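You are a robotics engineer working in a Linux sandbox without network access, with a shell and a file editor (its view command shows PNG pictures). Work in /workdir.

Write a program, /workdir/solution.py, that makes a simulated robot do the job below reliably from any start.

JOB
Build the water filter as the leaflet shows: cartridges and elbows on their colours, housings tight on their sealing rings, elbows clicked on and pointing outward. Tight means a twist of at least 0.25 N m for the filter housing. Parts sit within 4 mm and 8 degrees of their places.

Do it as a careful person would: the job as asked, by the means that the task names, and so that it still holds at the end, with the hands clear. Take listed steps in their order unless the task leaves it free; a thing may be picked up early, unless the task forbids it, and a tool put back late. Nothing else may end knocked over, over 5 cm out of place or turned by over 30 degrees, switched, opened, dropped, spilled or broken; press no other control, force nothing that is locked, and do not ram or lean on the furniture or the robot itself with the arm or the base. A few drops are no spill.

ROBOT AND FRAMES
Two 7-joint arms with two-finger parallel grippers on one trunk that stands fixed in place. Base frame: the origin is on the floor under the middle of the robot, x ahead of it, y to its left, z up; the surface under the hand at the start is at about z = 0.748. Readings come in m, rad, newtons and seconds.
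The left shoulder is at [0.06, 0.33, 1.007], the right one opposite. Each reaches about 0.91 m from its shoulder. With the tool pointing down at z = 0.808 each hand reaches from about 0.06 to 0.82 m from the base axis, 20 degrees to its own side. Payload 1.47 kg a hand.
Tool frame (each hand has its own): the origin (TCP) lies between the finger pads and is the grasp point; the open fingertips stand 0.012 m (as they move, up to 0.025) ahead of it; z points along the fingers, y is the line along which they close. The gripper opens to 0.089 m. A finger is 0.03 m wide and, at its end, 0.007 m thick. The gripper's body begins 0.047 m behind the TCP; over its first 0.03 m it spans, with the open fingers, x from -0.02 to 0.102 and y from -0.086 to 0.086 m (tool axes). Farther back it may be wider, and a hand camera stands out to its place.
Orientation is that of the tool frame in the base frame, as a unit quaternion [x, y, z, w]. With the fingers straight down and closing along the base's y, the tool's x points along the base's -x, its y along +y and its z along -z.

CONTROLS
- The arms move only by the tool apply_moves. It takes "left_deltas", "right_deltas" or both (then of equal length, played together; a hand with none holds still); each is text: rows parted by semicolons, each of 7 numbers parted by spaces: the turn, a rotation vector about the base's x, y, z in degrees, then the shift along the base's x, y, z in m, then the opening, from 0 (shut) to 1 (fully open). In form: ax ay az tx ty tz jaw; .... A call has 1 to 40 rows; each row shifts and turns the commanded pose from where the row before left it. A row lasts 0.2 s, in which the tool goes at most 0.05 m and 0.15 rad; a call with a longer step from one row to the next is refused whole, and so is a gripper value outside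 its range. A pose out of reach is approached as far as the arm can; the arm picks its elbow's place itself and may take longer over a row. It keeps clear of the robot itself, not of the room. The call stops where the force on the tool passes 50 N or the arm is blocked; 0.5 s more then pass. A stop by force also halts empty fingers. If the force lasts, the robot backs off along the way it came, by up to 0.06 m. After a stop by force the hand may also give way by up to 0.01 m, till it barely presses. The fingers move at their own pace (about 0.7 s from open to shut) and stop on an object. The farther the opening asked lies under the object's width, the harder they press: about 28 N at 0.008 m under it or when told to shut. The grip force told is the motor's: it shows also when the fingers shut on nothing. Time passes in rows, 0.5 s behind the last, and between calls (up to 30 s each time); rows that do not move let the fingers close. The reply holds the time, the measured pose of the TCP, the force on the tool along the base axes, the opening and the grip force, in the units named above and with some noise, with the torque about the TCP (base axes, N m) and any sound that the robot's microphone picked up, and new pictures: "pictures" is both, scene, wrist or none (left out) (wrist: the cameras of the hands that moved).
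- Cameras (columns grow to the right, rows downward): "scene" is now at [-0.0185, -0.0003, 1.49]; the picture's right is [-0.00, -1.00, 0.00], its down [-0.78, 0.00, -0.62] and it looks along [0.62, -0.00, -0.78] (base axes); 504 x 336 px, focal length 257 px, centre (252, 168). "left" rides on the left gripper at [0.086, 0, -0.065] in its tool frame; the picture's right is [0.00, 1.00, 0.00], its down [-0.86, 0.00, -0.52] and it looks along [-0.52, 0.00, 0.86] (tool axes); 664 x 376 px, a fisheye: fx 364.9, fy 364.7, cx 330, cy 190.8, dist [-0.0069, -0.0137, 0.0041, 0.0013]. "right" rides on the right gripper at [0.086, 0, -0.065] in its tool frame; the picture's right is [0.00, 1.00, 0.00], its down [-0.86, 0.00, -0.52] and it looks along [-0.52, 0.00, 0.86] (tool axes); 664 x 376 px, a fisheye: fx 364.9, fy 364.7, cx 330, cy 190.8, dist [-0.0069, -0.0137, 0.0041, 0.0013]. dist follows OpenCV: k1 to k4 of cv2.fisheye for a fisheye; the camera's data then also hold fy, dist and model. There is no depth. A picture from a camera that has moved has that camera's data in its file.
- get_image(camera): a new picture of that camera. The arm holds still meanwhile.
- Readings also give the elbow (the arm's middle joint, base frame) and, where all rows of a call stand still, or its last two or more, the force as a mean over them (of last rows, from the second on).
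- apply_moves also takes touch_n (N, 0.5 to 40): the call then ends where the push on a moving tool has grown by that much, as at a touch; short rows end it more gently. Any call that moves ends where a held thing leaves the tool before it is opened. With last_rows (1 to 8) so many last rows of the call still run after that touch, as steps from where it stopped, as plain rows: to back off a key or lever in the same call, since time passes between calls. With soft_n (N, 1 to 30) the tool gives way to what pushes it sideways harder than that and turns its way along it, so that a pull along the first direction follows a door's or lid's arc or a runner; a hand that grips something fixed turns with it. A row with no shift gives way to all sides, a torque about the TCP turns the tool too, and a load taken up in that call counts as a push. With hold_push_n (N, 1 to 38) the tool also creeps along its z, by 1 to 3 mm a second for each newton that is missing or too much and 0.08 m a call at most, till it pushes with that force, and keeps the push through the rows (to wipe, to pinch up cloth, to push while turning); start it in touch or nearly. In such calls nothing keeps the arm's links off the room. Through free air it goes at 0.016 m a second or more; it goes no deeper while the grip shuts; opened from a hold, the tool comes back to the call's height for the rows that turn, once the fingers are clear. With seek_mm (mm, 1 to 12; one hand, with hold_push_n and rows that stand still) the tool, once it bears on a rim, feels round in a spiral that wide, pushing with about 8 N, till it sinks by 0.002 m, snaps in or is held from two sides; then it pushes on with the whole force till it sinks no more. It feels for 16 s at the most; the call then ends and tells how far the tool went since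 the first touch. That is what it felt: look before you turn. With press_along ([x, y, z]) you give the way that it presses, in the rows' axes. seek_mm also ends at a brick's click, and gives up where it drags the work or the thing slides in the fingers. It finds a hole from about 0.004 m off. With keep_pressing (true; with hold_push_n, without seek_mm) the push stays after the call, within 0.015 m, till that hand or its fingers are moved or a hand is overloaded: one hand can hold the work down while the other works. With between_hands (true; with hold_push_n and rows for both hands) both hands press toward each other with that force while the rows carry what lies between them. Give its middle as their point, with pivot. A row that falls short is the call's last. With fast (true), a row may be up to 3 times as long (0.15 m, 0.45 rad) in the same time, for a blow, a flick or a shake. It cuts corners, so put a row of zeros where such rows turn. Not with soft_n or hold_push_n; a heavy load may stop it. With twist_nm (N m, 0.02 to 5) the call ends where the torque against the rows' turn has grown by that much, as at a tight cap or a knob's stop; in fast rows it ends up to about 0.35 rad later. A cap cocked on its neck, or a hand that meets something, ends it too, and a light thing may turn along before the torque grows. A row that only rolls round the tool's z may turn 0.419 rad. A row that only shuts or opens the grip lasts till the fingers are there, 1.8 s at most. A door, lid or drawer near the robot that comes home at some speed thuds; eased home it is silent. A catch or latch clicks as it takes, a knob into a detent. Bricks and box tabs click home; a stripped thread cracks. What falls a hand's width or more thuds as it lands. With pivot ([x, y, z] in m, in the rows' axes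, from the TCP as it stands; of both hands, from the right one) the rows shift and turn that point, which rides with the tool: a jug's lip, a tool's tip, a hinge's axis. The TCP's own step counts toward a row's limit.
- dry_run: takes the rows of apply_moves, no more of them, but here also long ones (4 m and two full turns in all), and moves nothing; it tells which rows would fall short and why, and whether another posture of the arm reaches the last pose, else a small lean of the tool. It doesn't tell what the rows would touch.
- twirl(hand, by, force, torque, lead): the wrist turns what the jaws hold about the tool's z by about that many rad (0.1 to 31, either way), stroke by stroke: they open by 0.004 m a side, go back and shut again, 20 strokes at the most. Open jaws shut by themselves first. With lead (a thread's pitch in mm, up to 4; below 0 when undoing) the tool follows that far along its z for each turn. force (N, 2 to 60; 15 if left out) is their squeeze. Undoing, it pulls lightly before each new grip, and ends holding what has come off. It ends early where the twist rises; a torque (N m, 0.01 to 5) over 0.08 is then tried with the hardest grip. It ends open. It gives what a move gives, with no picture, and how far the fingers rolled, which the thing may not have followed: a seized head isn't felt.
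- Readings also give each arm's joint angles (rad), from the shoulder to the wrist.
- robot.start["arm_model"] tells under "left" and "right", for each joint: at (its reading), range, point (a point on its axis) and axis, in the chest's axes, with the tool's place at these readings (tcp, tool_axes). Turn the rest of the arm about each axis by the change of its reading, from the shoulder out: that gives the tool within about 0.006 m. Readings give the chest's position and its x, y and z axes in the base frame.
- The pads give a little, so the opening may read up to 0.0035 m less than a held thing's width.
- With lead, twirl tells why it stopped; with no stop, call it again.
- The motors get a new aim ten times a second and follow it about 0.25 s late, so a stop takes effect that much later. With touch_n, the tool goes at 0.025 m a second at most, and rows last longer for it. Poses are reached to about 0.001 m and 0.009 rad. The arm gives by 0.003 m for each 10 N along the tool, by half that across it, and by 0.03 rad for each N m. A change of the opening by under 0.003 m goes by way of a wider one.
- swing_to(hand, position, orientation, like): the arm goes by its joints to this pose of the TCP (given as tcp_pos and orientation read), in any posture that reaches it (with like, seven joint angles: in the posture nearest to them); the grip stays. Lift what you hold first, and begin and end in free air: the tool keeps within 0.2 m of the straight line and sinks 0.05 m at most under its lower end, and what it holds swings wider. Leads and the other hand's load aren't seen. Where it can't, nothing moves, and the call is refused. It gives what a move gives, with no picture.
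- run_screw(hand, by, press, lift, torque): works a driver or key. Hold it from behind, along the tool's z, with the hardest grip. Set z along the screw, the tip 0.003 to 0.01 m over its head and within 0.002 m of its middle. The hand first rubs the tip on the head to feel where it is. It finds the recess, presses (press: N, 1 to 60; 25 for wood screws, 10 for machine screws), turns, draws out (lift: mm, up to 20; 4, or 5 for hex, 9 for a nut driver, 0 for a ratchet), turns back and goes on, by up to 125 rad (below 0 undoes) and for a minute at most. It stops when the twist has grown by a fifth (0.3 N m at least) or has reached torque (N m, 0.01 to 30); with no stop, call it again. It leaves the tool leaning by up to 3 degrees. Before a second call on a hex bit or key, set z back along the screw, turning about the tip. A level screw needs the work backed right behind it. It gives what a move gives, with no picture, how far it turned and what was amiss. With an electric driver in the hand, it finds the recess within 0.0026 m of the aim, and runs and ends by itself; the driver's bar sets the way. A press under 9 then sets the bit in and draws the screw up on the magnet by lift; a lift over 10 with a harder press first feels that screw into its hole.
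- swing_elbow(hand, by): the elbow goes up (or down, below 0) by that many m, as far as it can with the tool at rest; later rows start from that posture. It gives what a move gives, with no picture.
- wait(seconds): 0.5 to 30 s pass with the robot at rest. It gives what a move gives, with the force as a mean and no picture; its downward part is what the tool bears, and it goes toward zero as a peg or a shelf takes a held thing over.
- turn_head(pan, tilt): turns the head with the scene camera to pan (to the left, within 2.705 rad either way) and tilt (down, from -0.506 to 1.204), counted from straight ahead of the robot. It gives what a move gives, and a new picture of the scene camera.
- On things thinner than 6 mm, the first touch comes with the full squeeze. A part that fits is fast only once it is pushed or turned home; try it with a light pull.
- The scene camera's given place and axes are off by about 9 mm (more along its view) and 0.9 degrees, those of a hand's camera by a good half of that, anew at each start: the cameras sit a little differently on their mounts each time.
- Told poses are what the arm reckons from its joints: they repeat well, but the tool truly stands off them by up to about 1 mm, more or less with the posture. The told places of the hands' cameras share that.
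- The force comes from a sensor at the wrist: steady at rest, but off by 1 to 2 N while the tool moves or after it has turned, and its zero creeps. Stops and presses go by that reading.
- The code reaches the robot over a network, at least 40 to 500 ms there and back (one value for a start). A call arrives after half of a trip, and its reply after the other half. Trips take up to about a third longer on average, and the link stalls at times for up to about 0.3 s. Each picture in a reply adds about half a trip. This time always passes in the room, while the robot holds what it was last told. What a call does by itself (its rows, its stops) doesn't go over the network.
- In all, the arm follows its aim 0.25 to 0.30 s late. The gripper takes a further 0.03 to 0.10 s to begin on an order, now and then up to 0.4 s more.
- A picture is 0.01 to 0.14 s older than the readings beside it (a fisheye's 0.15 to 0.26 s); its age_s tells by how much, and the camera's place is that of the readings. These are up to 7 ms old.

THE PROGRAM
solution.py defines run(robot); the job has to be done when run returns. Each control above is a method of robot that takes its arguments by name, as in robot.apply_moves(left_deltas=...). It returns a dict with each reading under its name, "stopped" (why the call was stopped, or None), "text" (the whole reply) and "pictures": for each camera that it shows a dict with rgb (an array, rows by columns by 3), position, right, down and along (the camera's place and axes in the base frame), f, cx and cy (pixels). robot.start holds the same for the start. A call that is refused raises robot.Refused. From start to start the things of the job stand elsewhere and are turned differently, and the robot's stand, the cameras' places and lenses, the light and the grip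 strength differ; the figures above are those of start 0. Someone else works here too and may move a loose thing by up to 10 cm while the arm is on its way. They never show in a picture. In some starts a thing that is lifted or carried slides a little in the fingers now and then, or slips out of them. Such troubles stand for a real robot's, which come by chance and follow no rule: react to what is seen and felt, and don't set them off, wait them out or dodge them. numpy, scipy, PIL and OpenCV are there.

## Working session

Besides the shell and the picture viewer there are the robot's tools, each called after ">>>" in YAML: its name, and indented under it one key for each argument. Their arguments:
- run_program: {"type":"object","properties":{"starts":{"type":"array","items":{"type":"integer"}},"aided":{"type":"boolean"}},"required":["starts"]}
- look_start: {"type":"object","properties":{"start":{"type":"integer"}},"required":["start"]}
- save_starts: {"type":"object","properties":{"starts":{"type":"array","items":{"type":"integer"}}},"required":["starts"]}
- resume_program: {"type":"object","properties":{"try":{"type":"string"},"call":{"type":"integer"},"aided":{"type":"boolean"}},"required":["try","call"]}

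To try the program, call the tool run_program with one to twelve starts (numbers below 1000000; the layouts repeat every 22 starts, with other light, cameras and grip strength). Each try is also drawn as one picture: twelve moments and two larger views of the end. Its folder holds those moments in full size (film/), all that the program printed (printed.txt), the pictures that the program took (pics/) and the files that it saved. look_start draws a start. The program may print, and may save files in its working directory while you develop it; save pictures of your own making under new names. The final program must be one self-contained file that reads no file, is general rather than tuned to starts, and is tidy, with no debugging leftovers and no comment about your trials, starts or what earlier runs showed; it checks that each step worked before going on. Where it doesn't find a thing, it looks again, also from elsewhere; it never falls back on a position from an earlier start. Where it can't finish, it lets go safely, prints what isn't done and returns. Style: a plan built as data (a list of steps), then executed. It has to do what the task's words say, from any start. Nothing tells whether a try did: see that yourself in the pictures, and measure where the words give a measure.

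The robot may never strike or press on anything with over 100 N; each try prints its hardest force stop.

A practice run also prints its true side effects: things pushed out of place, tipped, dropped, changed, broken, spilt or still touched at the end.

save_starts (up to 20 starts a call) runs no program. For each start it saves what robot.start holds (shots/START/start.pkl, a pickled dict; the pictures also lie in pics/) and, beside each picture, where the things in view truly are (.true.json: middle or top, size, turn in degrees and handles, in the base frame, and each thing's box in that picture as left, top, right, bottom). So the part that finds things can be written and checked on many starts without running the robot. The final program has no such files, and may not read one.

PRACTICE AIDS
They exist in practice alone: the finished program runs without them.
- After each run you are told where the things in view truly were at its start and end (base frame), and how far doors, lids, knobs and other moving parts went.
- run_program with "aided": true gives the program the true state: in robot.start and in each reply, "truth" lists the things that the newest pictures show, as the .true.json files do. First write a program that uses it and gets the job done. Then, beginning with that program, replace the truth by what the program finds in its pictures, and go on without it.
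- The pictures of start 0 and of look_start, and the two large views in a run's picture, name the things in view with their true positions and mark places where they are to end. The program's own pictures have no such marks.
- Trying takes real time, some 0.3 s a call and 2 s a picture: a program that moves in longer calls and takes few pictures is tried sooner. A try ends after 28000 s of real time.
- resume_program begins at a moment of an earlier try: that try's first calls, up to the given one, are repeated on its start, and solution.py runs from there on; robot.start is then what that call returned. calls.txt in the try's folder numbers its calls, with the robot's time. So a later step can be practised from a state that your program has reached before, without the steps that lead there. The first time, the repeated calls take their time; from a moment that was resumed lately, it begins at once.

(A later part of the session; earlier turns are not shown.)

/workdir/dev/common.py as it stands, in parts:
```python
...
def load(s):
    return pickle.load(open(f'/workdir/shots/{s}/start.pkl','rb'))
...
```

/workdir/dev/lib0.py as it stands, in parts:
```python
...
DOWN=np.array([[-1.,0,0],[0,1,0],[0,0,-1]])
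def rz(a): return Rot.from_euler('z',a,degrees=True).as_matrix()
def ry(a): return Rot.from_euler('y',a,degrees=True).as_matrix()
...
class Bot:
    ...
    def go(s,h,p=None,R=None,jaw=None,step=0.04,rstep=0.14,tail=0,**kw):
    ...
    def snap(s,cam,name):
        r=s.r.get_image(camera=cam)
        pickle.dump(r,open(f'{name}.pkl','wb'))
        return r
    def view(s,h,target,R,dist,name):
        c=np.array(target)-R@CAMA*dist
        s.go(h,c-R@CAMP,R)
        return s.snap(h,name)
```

View /workdir/dev/a.png

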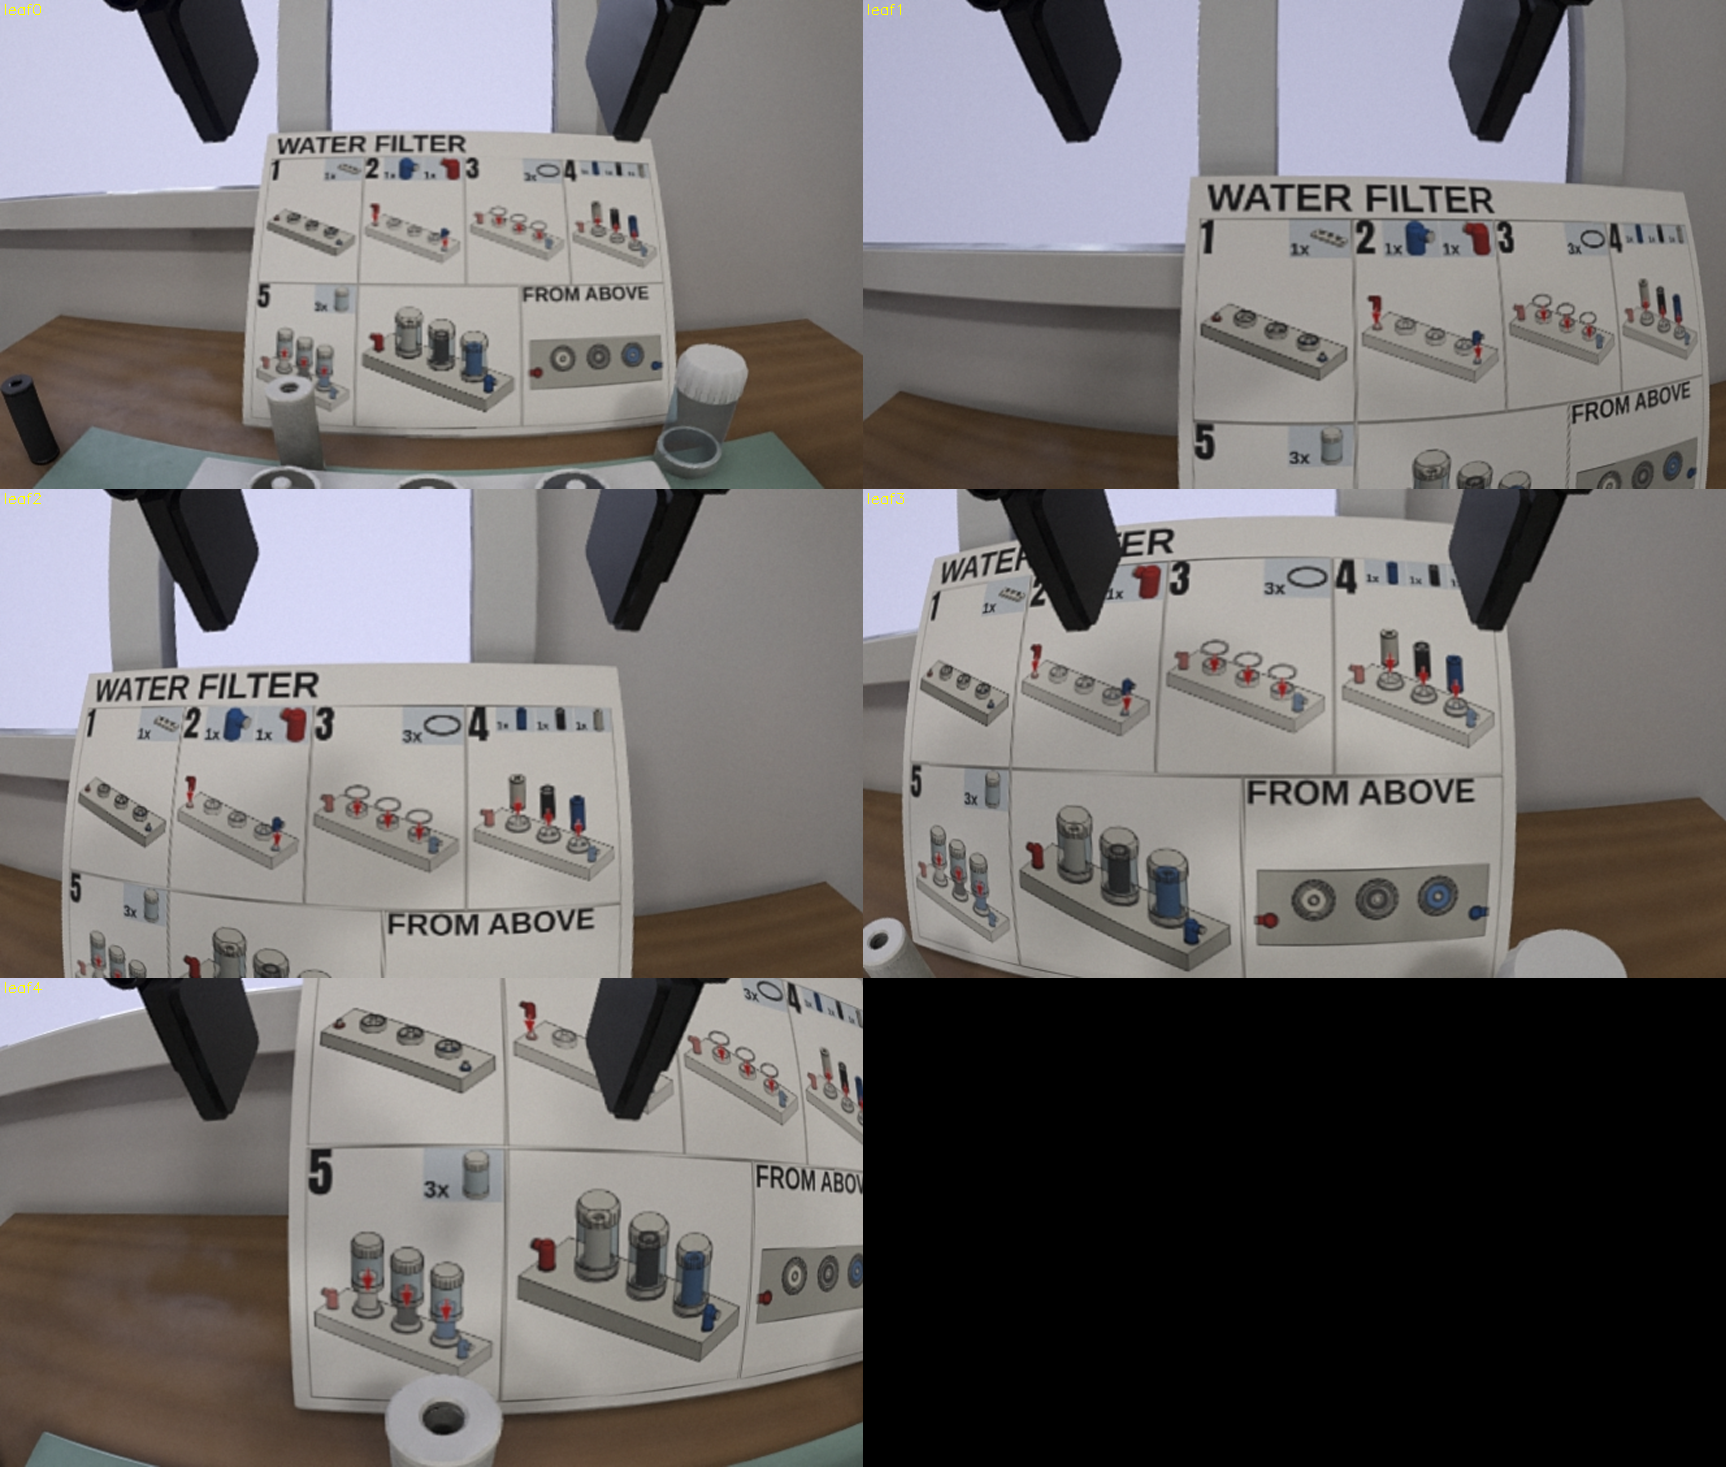

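View /workdir/dev/b.png

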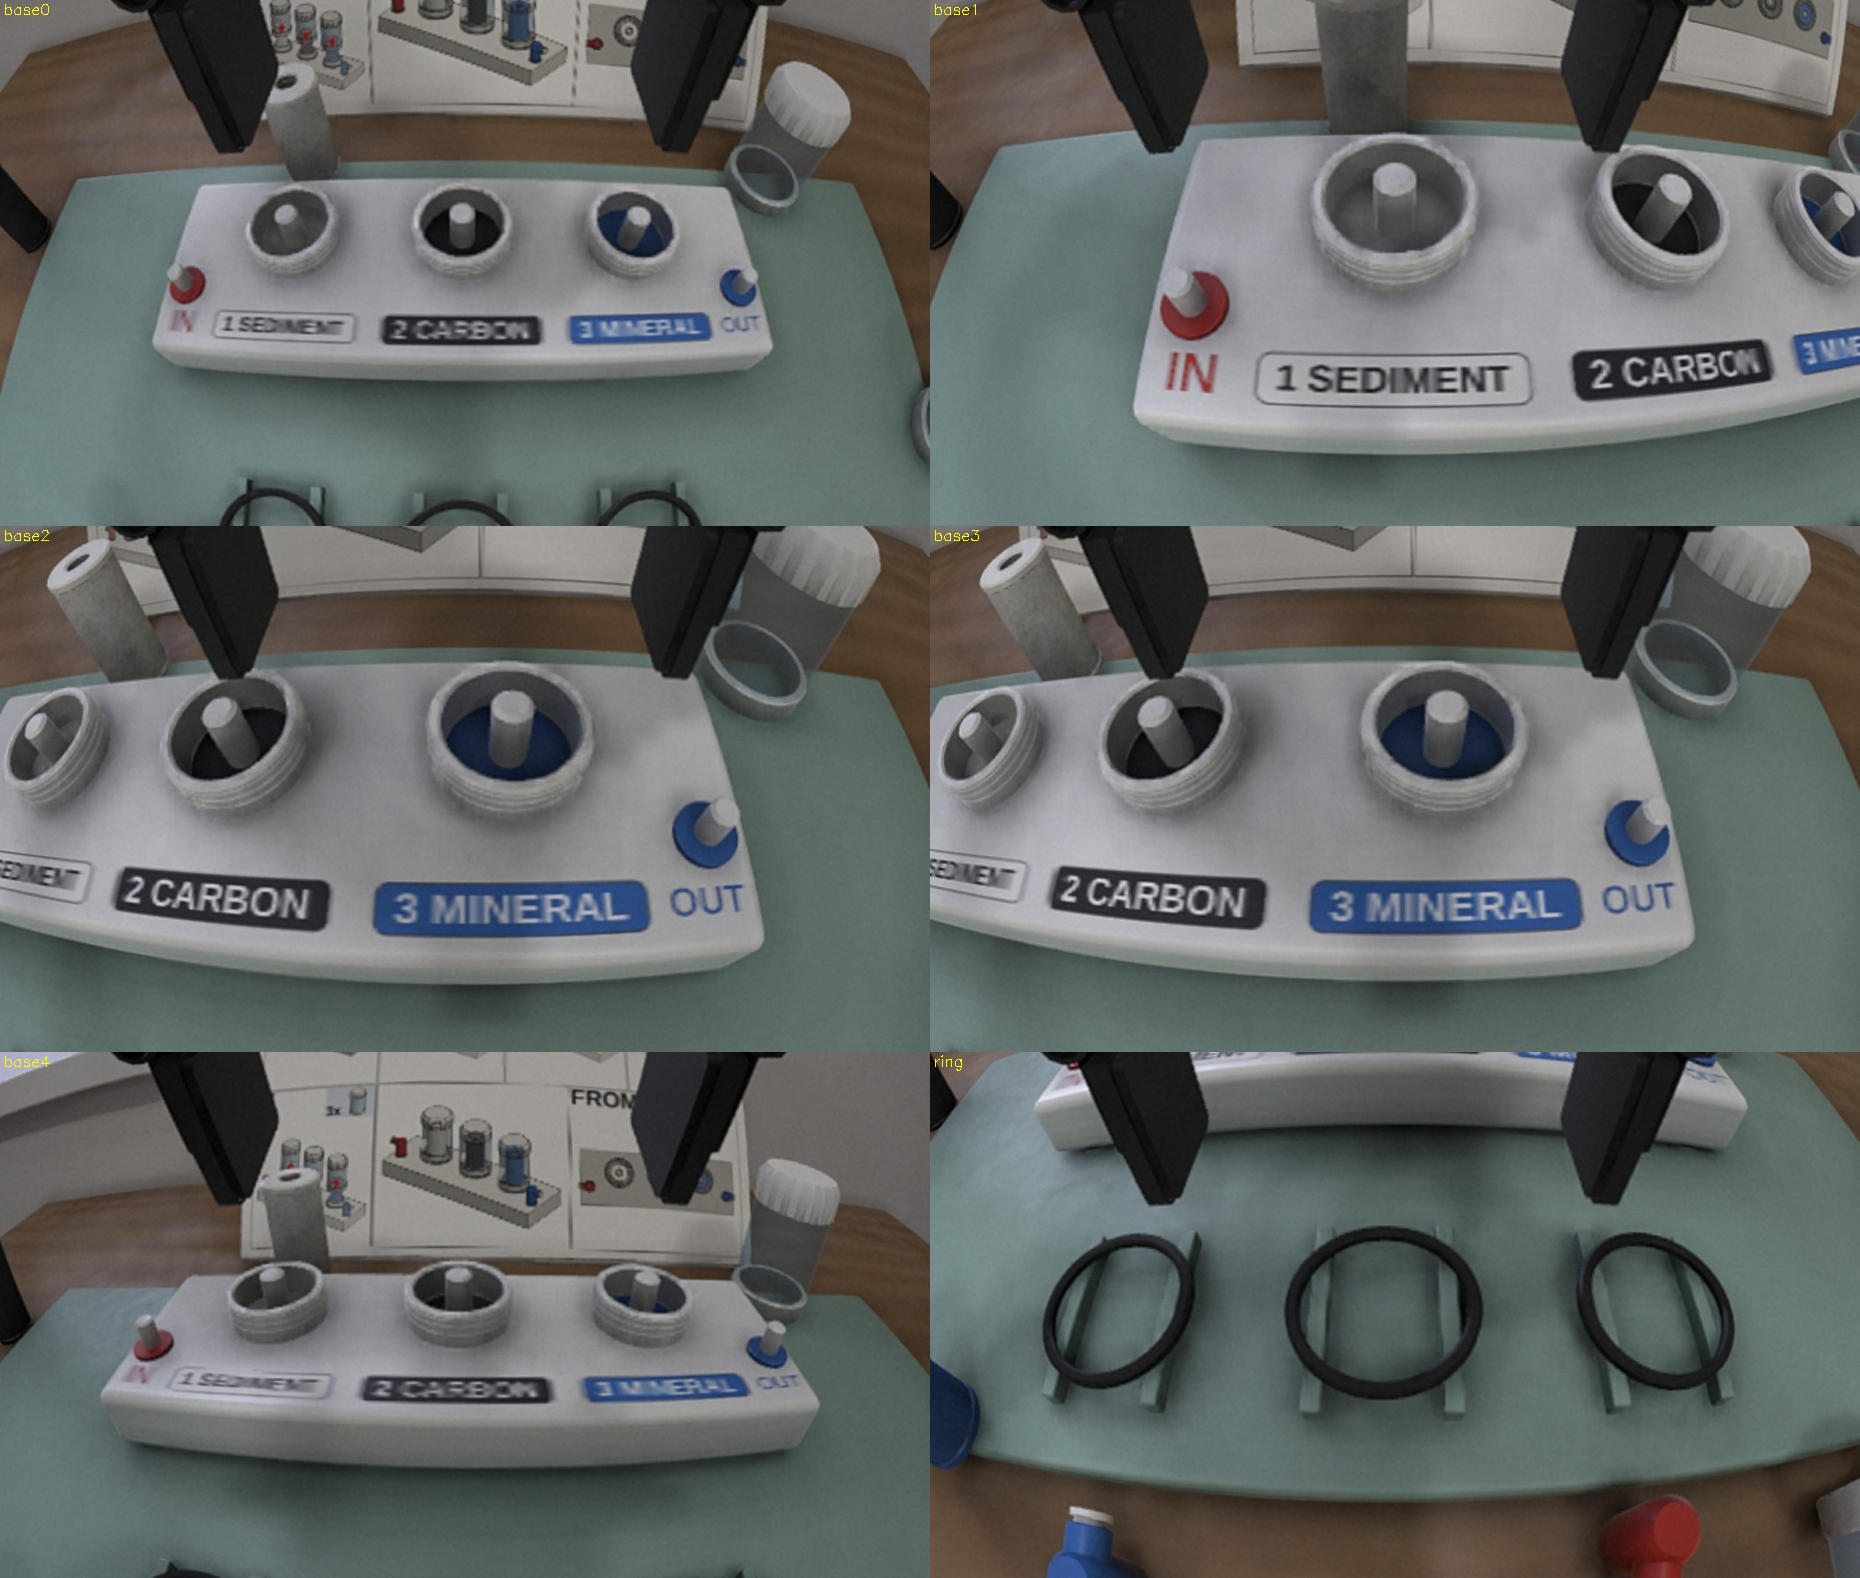

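View /workdir/dev/c.png

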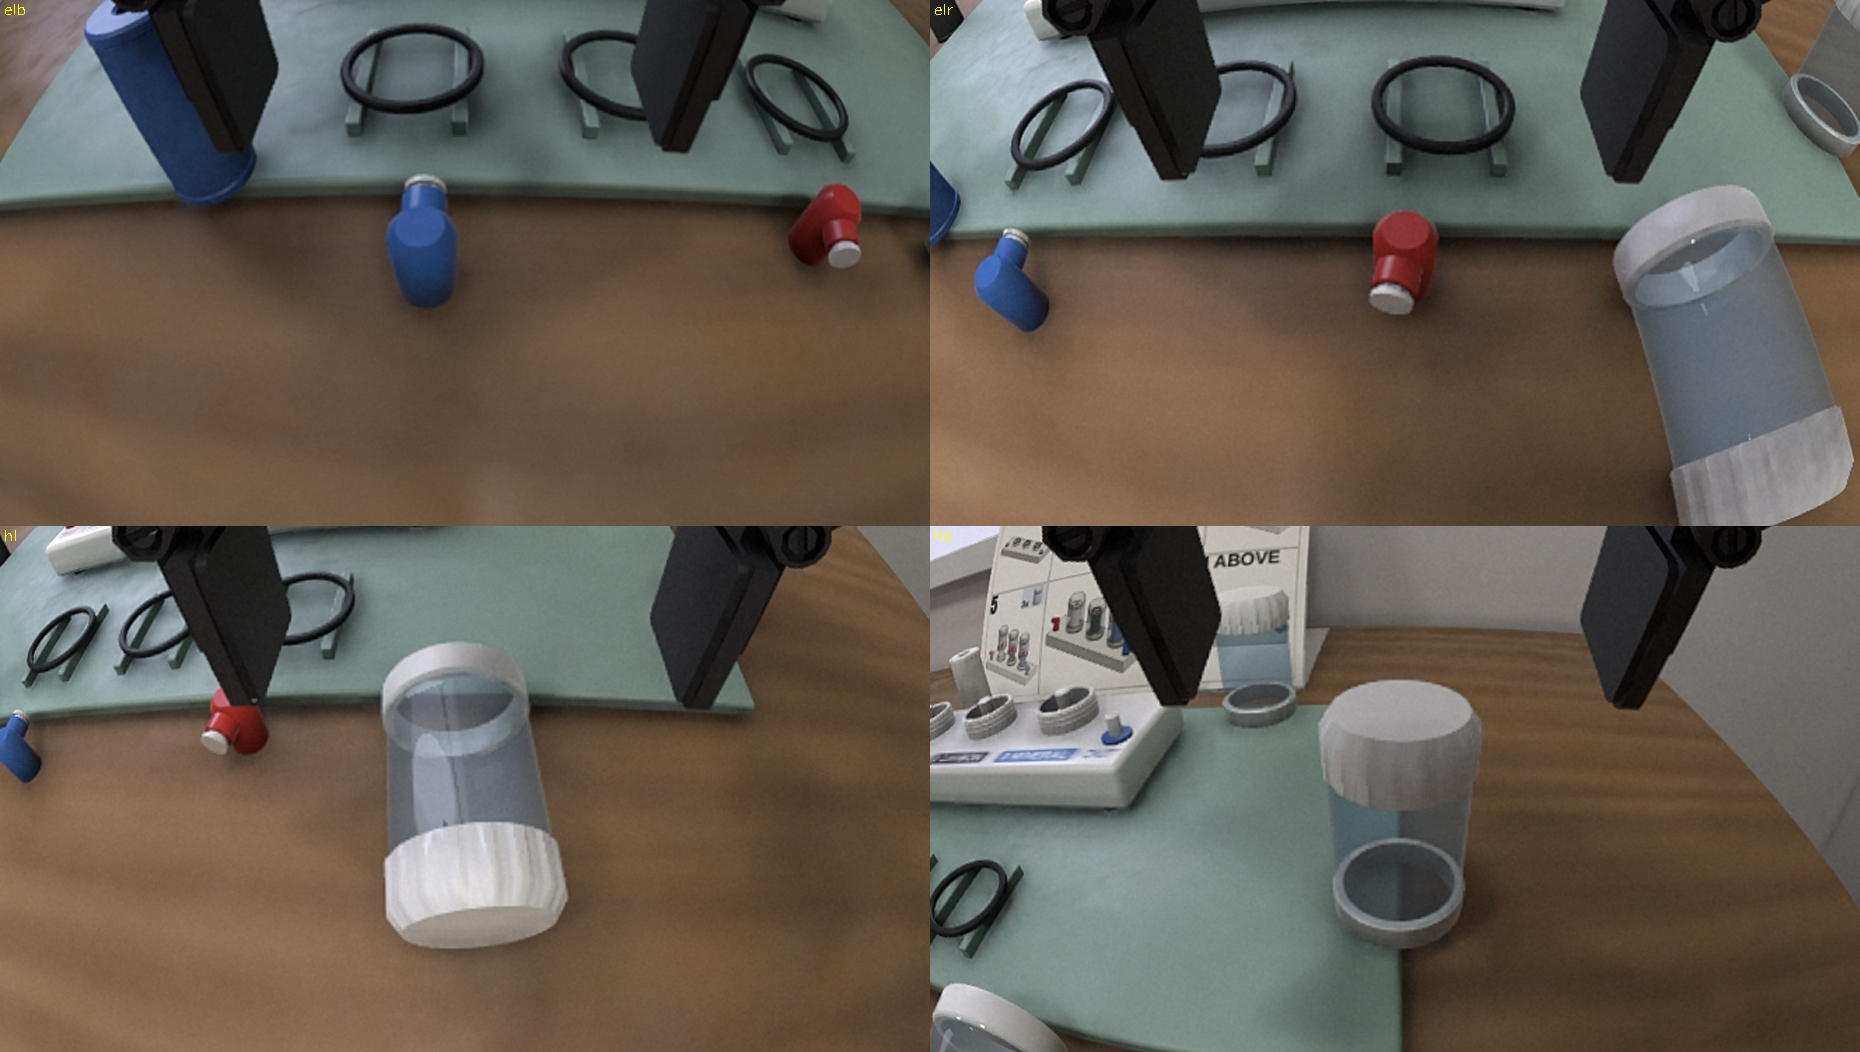

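```bash
cd /workdir; pip list 2>/dev/null | head -40; which gcc g++; cat > dev/cam.py <<'E'
import numpy as np, cv2, pickle
from scipy.spatial.transform import Rotation as Rot
from scipy.optimize import least_squares
class Cam:
    def __init__(s,p,corr=np.zeros(6)):
        s.p=p; s.rgb=p['rgb']; s.R0=np.column_stack([p['right'],p['down'],p['along']]); u,_,vt=np.linalg.svd(s.R0); s.R0=u@vt
        s.c0=np.array(p['position'],float); s.f=np.array([p['f'],p.get('fy',p['f'])]); s.pp=np.array([p['cx'],p['cy']]); s.k=p.get('dist'); s.set(corr)
    def set(s,corr):
        s.R=s.R0@Rot.from_rotvec(corr[3:6]).as_matrix(); s.c=s.c0+s.R0@corr[:3]; return s
    def proj(s,P):
        q=(np.asarray(P)-s.c)@s.R
        if s.k is None: return q[...,:2]/q[...,2:]*s.f+s.pp
        r=np.hypot(q[...,0],q[...,1]); th=np.arctan2(r,q[...,2]); t2=th*th; k=s.k
        d=th*(1+t2*(k[0]+t2*(k[1]+t2*(k[2]+t2*k[3]))))
        return q[...,:2]*(d/np.maximum(r,1e-9))[...,None]*s.f+s.pp
    def ray(s,uv):
        x=(np.asarray(uv,float)-s.pp)/s.f
        d=np.linalg.norm(x,axis=-1)
        if s.k is None: th=np.arctan(d)
        else:
            th=d.copy(); k=s.k
            for _ in range(8):
                t2=th*th; th=d/(1+t2*(k[0]+t2*(k[1]+t2*(k[2]+t2*k[3]))))
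        q=np.concatenate([x*(np.sin(th)/np.maximum(d,1e-9))[...,None],np.cos(th)[...,None]],-1)
        return q@s.R.T
    def onz(s,uv,z):
        r=s.ray(uv); return s.c+r*((z-s.c[2])/r[...,2])[...,None]
def ld(f):
    d=pickle.load(open(f,'rb')); return Cam(list(d['pictures'].values())[0])
def handeye(cams,verbose=True):
    sift=cv2.SIFT_create(contrastThreshold=0.015,enable_precise_upscale=True); F=[]
    for c in cams:
        g=cv2.cvtColor(c.rgb,cv2.COLOR_RGB2GRAY); k,d=sift.detectAndCompute(g,None); F.append((np.array([x.pt for x in k]),d))
    M=[]
    for i in range(len(cams)):
        for j in range(i):
            if np.linalg.norm(cams[i].c-cams[j].c)<0.03: continue
            m=[a for a,b in cv2.BFMatcher().knnMatch(F[i][1],F[j][1],k=2) if a.distance<0.75*b.distance]
            if len(m)>8: M.append((i,j,F[i][0][[a.queryIdx for a in m]],F[j][0][[a.trainIdx for a in m]]))
    def res(x):
        for c in cams: c.set(x)
        out=[]
        for i,j,a,b in M:
            ra,rb=cams[i].ray(a),cams[j].ray(b); t=cams[j].c-cams[i].c
            na=np.cross(t,ra); nb=np.cross(t,rb)
            out.append(365*(na*rb).sum(1)/np.sqrt((na**2).sum(1)+(nb**2).sum(1)))
        return np.concatenate(out)
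    x=np.zeros(6)
    for fs in (3,1,0.4): 
        r=least_squares(res,x,loss='cauchy',f_scale=fs,x_scale=0.005); x=r.x
    e=res(x)
    if verbose: print('corr mm',(x[:3]*1000).round(2),'deg',np.degrees(x[3:]).round(3),len(e),'med',np.median(abs(e)),'sd',(np.sqrt(np.diag(np.linalg.inv(r.jac.T@r.jac)))*0.4*1000).round(2))
    return x
E
cd dev; python3 -c "
from cam import *
R='../runs/004_start0/'
names='leaf0 leaf1 leaf2 leaf3 leaf4 base0 base1 base2 base3 base4 ring elb'.split()
cams=[ld(R+n+'.pkl') for n in names]
x=handeye(cams)
np.save('c0l.npy',x)
# orthophotos of the base
def ortho(c,z,x0,x1,y0,y1,s=0.00025):
    X,Y=np.meshgrid(np.arange(x1,x0,-s),np.arange(y1,y0,-s),indexing='ij')
    uv=c.proj(np.stack([X,Y,X*0+z],-1)).astype(np.float32)
    return cv2.remap(c.rgb,uv[...,0],uv[...,1],cv2.INTER_CUBIC)
D=dict(zip(names,cams))
for z in np.arange(0.786,0.798,0.001):
    a,b,c=[cv2.cvtColor(ortho(D[n],z,0.62,0.65,0.0,0.17),cv2.COLOR_RGB2GRAY).ravel() for n in ('base0','base1','base4')]
    print(round(z,4),np.corrcoef([a,b,c])[[0,0,1],[1,2,2]].round(3))
"

```

```text
corr mm [87.07  0.94 -2.92] deg [ 0.186  0.051 -0.186] 5032 med 5.015635950626262 sd [6.64 0.35 0.14 0.25 0.34 0.13]
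0.786 [ 0.404 -0.033 -0.117]
0.787 [ 0.412 -0.006 -0.108]
0.788 [ 0.418  0.007 -0.106]
0.789 [ 0.424  0.023 -0.092]
0.79 [ 0.428  0.06  -0.053]
0.791 [ 0.432  0.11  -0.   ]
0.792 [0.435 0.159 0.044]
0.793 [0.438 0.207 0.081]
0.794 [0.442 0.261 0.125]
0.795 [0.45  0.33  0.188]
0.796 [0.459 0.429 0.277]
0.797 [0.467 0.57  0.395]
0.798 [0.465 0.741 0.503]which: no gcc in (/usr/local/sbin:/usr/local/bin:/usr/sbin:/usr/bin:/sbin:/bin)
which: no g++ in (/usr/local/sbin:/usr/local/bin:/usr/sbin:/usr/bin:/sbin:/bin)
```

```bash
cd /workdir; python3 -c "
import importlib
for m in 'matplotlib sklearn numba torch skimage mujoco pyflakes pycodestyle'.split():
    try: importlib.import_module(m); print(m,'ok')
    except Exception as e: print(m,'no')
"; python3 --version
cat dev/lib0.py > solution.py; cat >> solution.py <<'E'
def run(robot):
    b=Bot(robot); t0=time.time()
    b.go('right',[0.3,-0.45,1.05])
    i=0
    for h,sg in (('left',1),('right',-1)):
        b.go(h,[0.5,0.1*sg,1.0],DOWN)
        for tgt,yaw,tilt,dist in [([0.67,0.04,0.8],0,5,0.28),([0.67,0.04,0.8],-50,15,0.26),([0.67,0.04,0.8],-90,10,0.25),([0.62,0.04,0.8],-150,0,0.28),([0.62,0.04,0.8],-40,0,0.3),([0.64,0.04,0.8],45,5,0.28),([0.66,0.04+0.12*sg,0.81],0,10,0.16),([0.66,0.04+0.12*sg,0.81],0,40,0.16),([0.67,0.04,0.81],-20,40,0.2)]:
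            b.view(h,tgt,rz(yaw*sg)@ry(-tilt)@DOWN,dist,f'v{i:02d}{h[0]}'); i+=1
        b.go(h,[0.45,0.1*sg,1.0],DOWN)
        if h=='left':
            for tgt,yaw,tilt,dist in [([0.478,0.206,0.82],0,0,0.16),([0.478,0.206,0.82],-40,30,0.17),([0.44,0.12,0.80],-70,10,0.2),([0.44,0.12,0.78],0,30,0.2),([0.44,0.12,0.78],60,20,0.2)]:
                b.view(h,tgt,rz(yaw*sg)@ry(-tilt)@DOWN,dist,f'v{i:02d}{h[0]}'); i+=1
        else:
            for tgt,yaw,tilt,dist in [([0.556,-0.289,0.83],0,0,0.18),([0.556,-0.289,0.83],-60,30,0.19),([0.556,-0.289,0.83],-20,45,0.22),([0.405,-0.138,0.8],-90,0,0.18)]:
                b.view(h,tgt,rz(yaw*sg)@ry(-tilt)@DOWN,dist,f'v{i:02d}{h[0]}'); i+=1
        b.go(h,[0.45,0.1*sg,1.0],DOWN)
        b.go(h,[0.6,0.3 if sg>0 else -0.3,1.2],ry(-70)@DOWN)
        for j in (1,0.8,0.66,0.4,0.22,0):
            b.go(h,jaw=j); b.snap(h,f'f{int(j*100):03d}{h[0]}')
        b.go(h,[0.3,0.45*sg,1.05],DOWN,jaw=1)
    print('real',time.time()-t0)
    # touch tests
    h='left'
    b.go(h,[0.35,0.25,0.9],DOWN,jaw=0)
    for p in ([0.35,0.25,0.79],[0.6,0.29,0.8],[0.635,0.13,0.84]):
        b.go(h,[p[0],p[1],0.92],DOWN); b.go(h,p,DOWN)
        b.go(h,np.array(p)-[0,0,0.03],DOWN,touch_n=3,step=0.002); print(b.last['text'].split('\n')[0:2],b.last['left_tcp_pos'])
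        b.go(h,[p[0],p[1],0.92],DOWN)
    # is the base loose?
    b.go(h,[0.65,0.24,0.92],DOWN); b.go(h,[0.65,0.24,0.805],DOWN)
    b.go(h,[0.65,0.20,0.805],DOWN,touch_n=25,step=0.003)
    print(b.last['text'])
    b.go(h,[0.65,0.24,0.805],DOWN);b.go(h,[0.55,0.24,0.98],DOWN)
    print('real',time.time()-t0)
E
```

```text
matplotlib no
sklearn no
numba no
torch no
skimage no
mujoco ok
pyflakes no
pycodestyle no
Python 3.13.15
```

>>> run_program:
  starts: [0]
  aided: true

```text
start 0: the program ran to its end; ended at 151 s after 107 calls; force stops 0; side effects: none; picture: runs/005_start0/film.png
truly, at the start (base frame, m): filter base middle [0.67, 0.04, 0.79], turned -90.0 degrees; sealing ring middle [0.525, 0.13, 0.77], turned -90.0 degrees; white filter cartridge middle [0.761, 0.141, 0.8], turned -176.0 degrees; sealing ring middle [0.525, 0.04, 0.77], turned -90.0 degrees; black filter cartridge middle [0.72, 0.405, 0.788], turned 33.0 degrees; sealing ring middle [0.525, -0.05, 0.77], turned -90.0 degrees; blue filter cartridge middle [0.478, 0.206, 0.8], turned 113.0 degrees; filter housing middle [0.405, -0.138, 0.777], turned 96.0 degrees; filter housing middle [0.757, -0.178, 0.809], turned 81.0 degrees; filter housing middle [0.556, -0.289, 0.809], turned -146.0 degrees; red elbow connector middle [0.45, -0.033, 0.764], turned -12.0 degrees; blue elbow connector middle [0.439, 0.12, 0.764], turned 0.0 degrees; green draining board middle [0.62, 0.04, 0.758], turned -90.0 degrees
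truly, at the end (base frame, m): filter base middle [0.671, 0.028, 0.79], turned -90.0 degrees; sealing ring middle [0.525, 0.13, 0.77], turned -90.0 degrees; white filter cartridge middle [0.761, 0.141, 0.8], turned -176.0 degrees; sealing ring middle [0.525, 0.04, 0.77], turned -90.0 degrees; black filter cartridge middle [0.72, 0.405, 0.788], turned 33.0 degrees; sealing ring middle [0.525, -0.05, 0.77], turned -90.0 degrees; blue filter cartridge middle [0.478, 0.206, 0.8], turned 113.0 degrees; filter housing middle [0.405, -0.138, 0.777], turned 96.0 degrees; filter housing middle [0.757, -0.178, 0.809], turned 81.0 degrees; filter housing middle [0.556, -0.289, 0.809], turned -146.0 degrees; red elbow connector middle [0.45, -0.033, 0.764], turned -12.0 degrees; blue elbow connector middle [0.439, 0.12, 0.764], turned 0.0 degrees; green draining board middle [0.62, 0.04, 0.758], turned -90.0 degrees
_pos: [0.6003, 0.29, 0.784]'] [0.6003, 0.29, 0.784]
left t 130.1 go [0.6  0.29 0.92] err [-0.3 -0.2 -0.3] [ 0.   -0.11  0.23] F [0.1, -0.5, 0.0] M [0.07, 0.02, -0.01] w 0.0 19.4 None []
left t 132.6 go [0.635 0.13  0.92 ] err [0.5 1.3 0.7] [-0.11 -0.11 -0.23] F [0.0, 0.0, 0.0] M [0.01, 0.02, 0.0] w 0.0 18.6 None []
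left t 134.7 go [0.635 0.13  0.84 ] err [-0.3 -1.6 -0.2] [ 0.   -0.11 -0.23] F [0.0, -0.1, 0.2] M [0.01, 0.01, 0.0] w 0.0 19.7 None []
left t 137.8 go [0.635 0.13  0.81 ] err [ 0.2 -0.7 10.2] [0.   0.46 0.34] F [0.2, 0.2, 0.2] M [-0.01, 0.01, 0.0] w 0.0 21.5 stopped in row 12 (left hand): the force on the tool changed by as much as was asked; the commanded pose now lies on the row's line, as far along as the tool got []
['t: 137.8', 'left_tcp_pos: [0.6352, 0.1293, 0.8202]'] [0.6352, 0.1293, 0.8202]
left t 139.1 go [0.635 0.13  0.92 ] err [ 0.3  0.1 -0.2] [-0.11 -0.11 -0.23] F [0.5, 0.2, 0.0] M [-0.01, 0.05, -0.01] w 0.0 19.7 None []
left t 141.2 go [0.65 0.24 0.92] err [-0.9 -1.1  0.5] [ 0.   -0.11 -0.23] F [-0.1, 0.1, -0.1] M [0.0, -0.03, -0.01] w 0.0 20.0 None []
left t 143.2 go [0.65  0.24  0.805] err [ 0.5  1.4 -0.3] [ 0.   -0.11  0.34] F [0.2, 0.2, -0.1] M [-0.03, 0.02, -0.01] w 0.0 19.1 None []
left t 146.7 go [0.65  0.2   0.805] err [2.1 5.9 0.2] [0.34 0.11 0.46] F [-1.1, 9.4, 1.6] M [0.13, -0.01, -0.04] w 0.0 18.6 None []
t: 146.7
left_tcp_pos: [0.6521, 0.2059, 0.8052]
left_orientation: [-0.004, 1.0, 0.003, -0.001]
left_contact_force: [-1.1, 9.4, 1.6]
left_moment: [0.13, -0.01, -0.04]
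left_width: 0.0
left_grasp_force: 18.6
left_joint angles: [-0.672, 1.487, 1.606, 1.529, -1.491, 1.613, -2.272]
left_elbow: [0.3211, 0.4709, 1.0329]
right_tcp_pos: [0.2999, -0.4503, 1.0506]
right_orientation: [-0.002, 1.0, 0.002, 0.004]
right_contact_force: [0.2, 0.3, 0.1]
right_moment: [-0.03, 0.02, -0.01]
right_width: 0.0887
right_grasp_force: 0.1
right_joint angles: [-1.005, -0.23, 0.433, 2.019, -3.035, -1.33, -0.613]
right_elbow: [0.068, -0.3011, 1.303]
left joints allow a turn about the tool's z of: [0.698, -6.283]
chest position: [0.0001, 0.0002, 1.0069]
chest axes: [[1.0, 0.0, 0.0001], [0.0, 1.0, -0.0002], [-0.0001, 0.0002, 1.0]]
head pan, tilt: [-0.003, 0.901]
left t 148.4 go [0.65  0.24  0.805] err [-2.1 -7.7 -0.1] [-0.23  0.11 -0.46] F [-0.4, 0.1, -0.3] M [0.0, -0.06, 0.0] w 0.0 19.0 None []
left t 151.1 go [0.55 0.24 0.98] err [ 0.9  1.  -0.1] [-0.34 -0.23  0.  ] F [-0.1, -0.1, -0.1] M [0.02, -0.02, 0.0] w 0.0 19.0 None []
real 223.48141884803772
```

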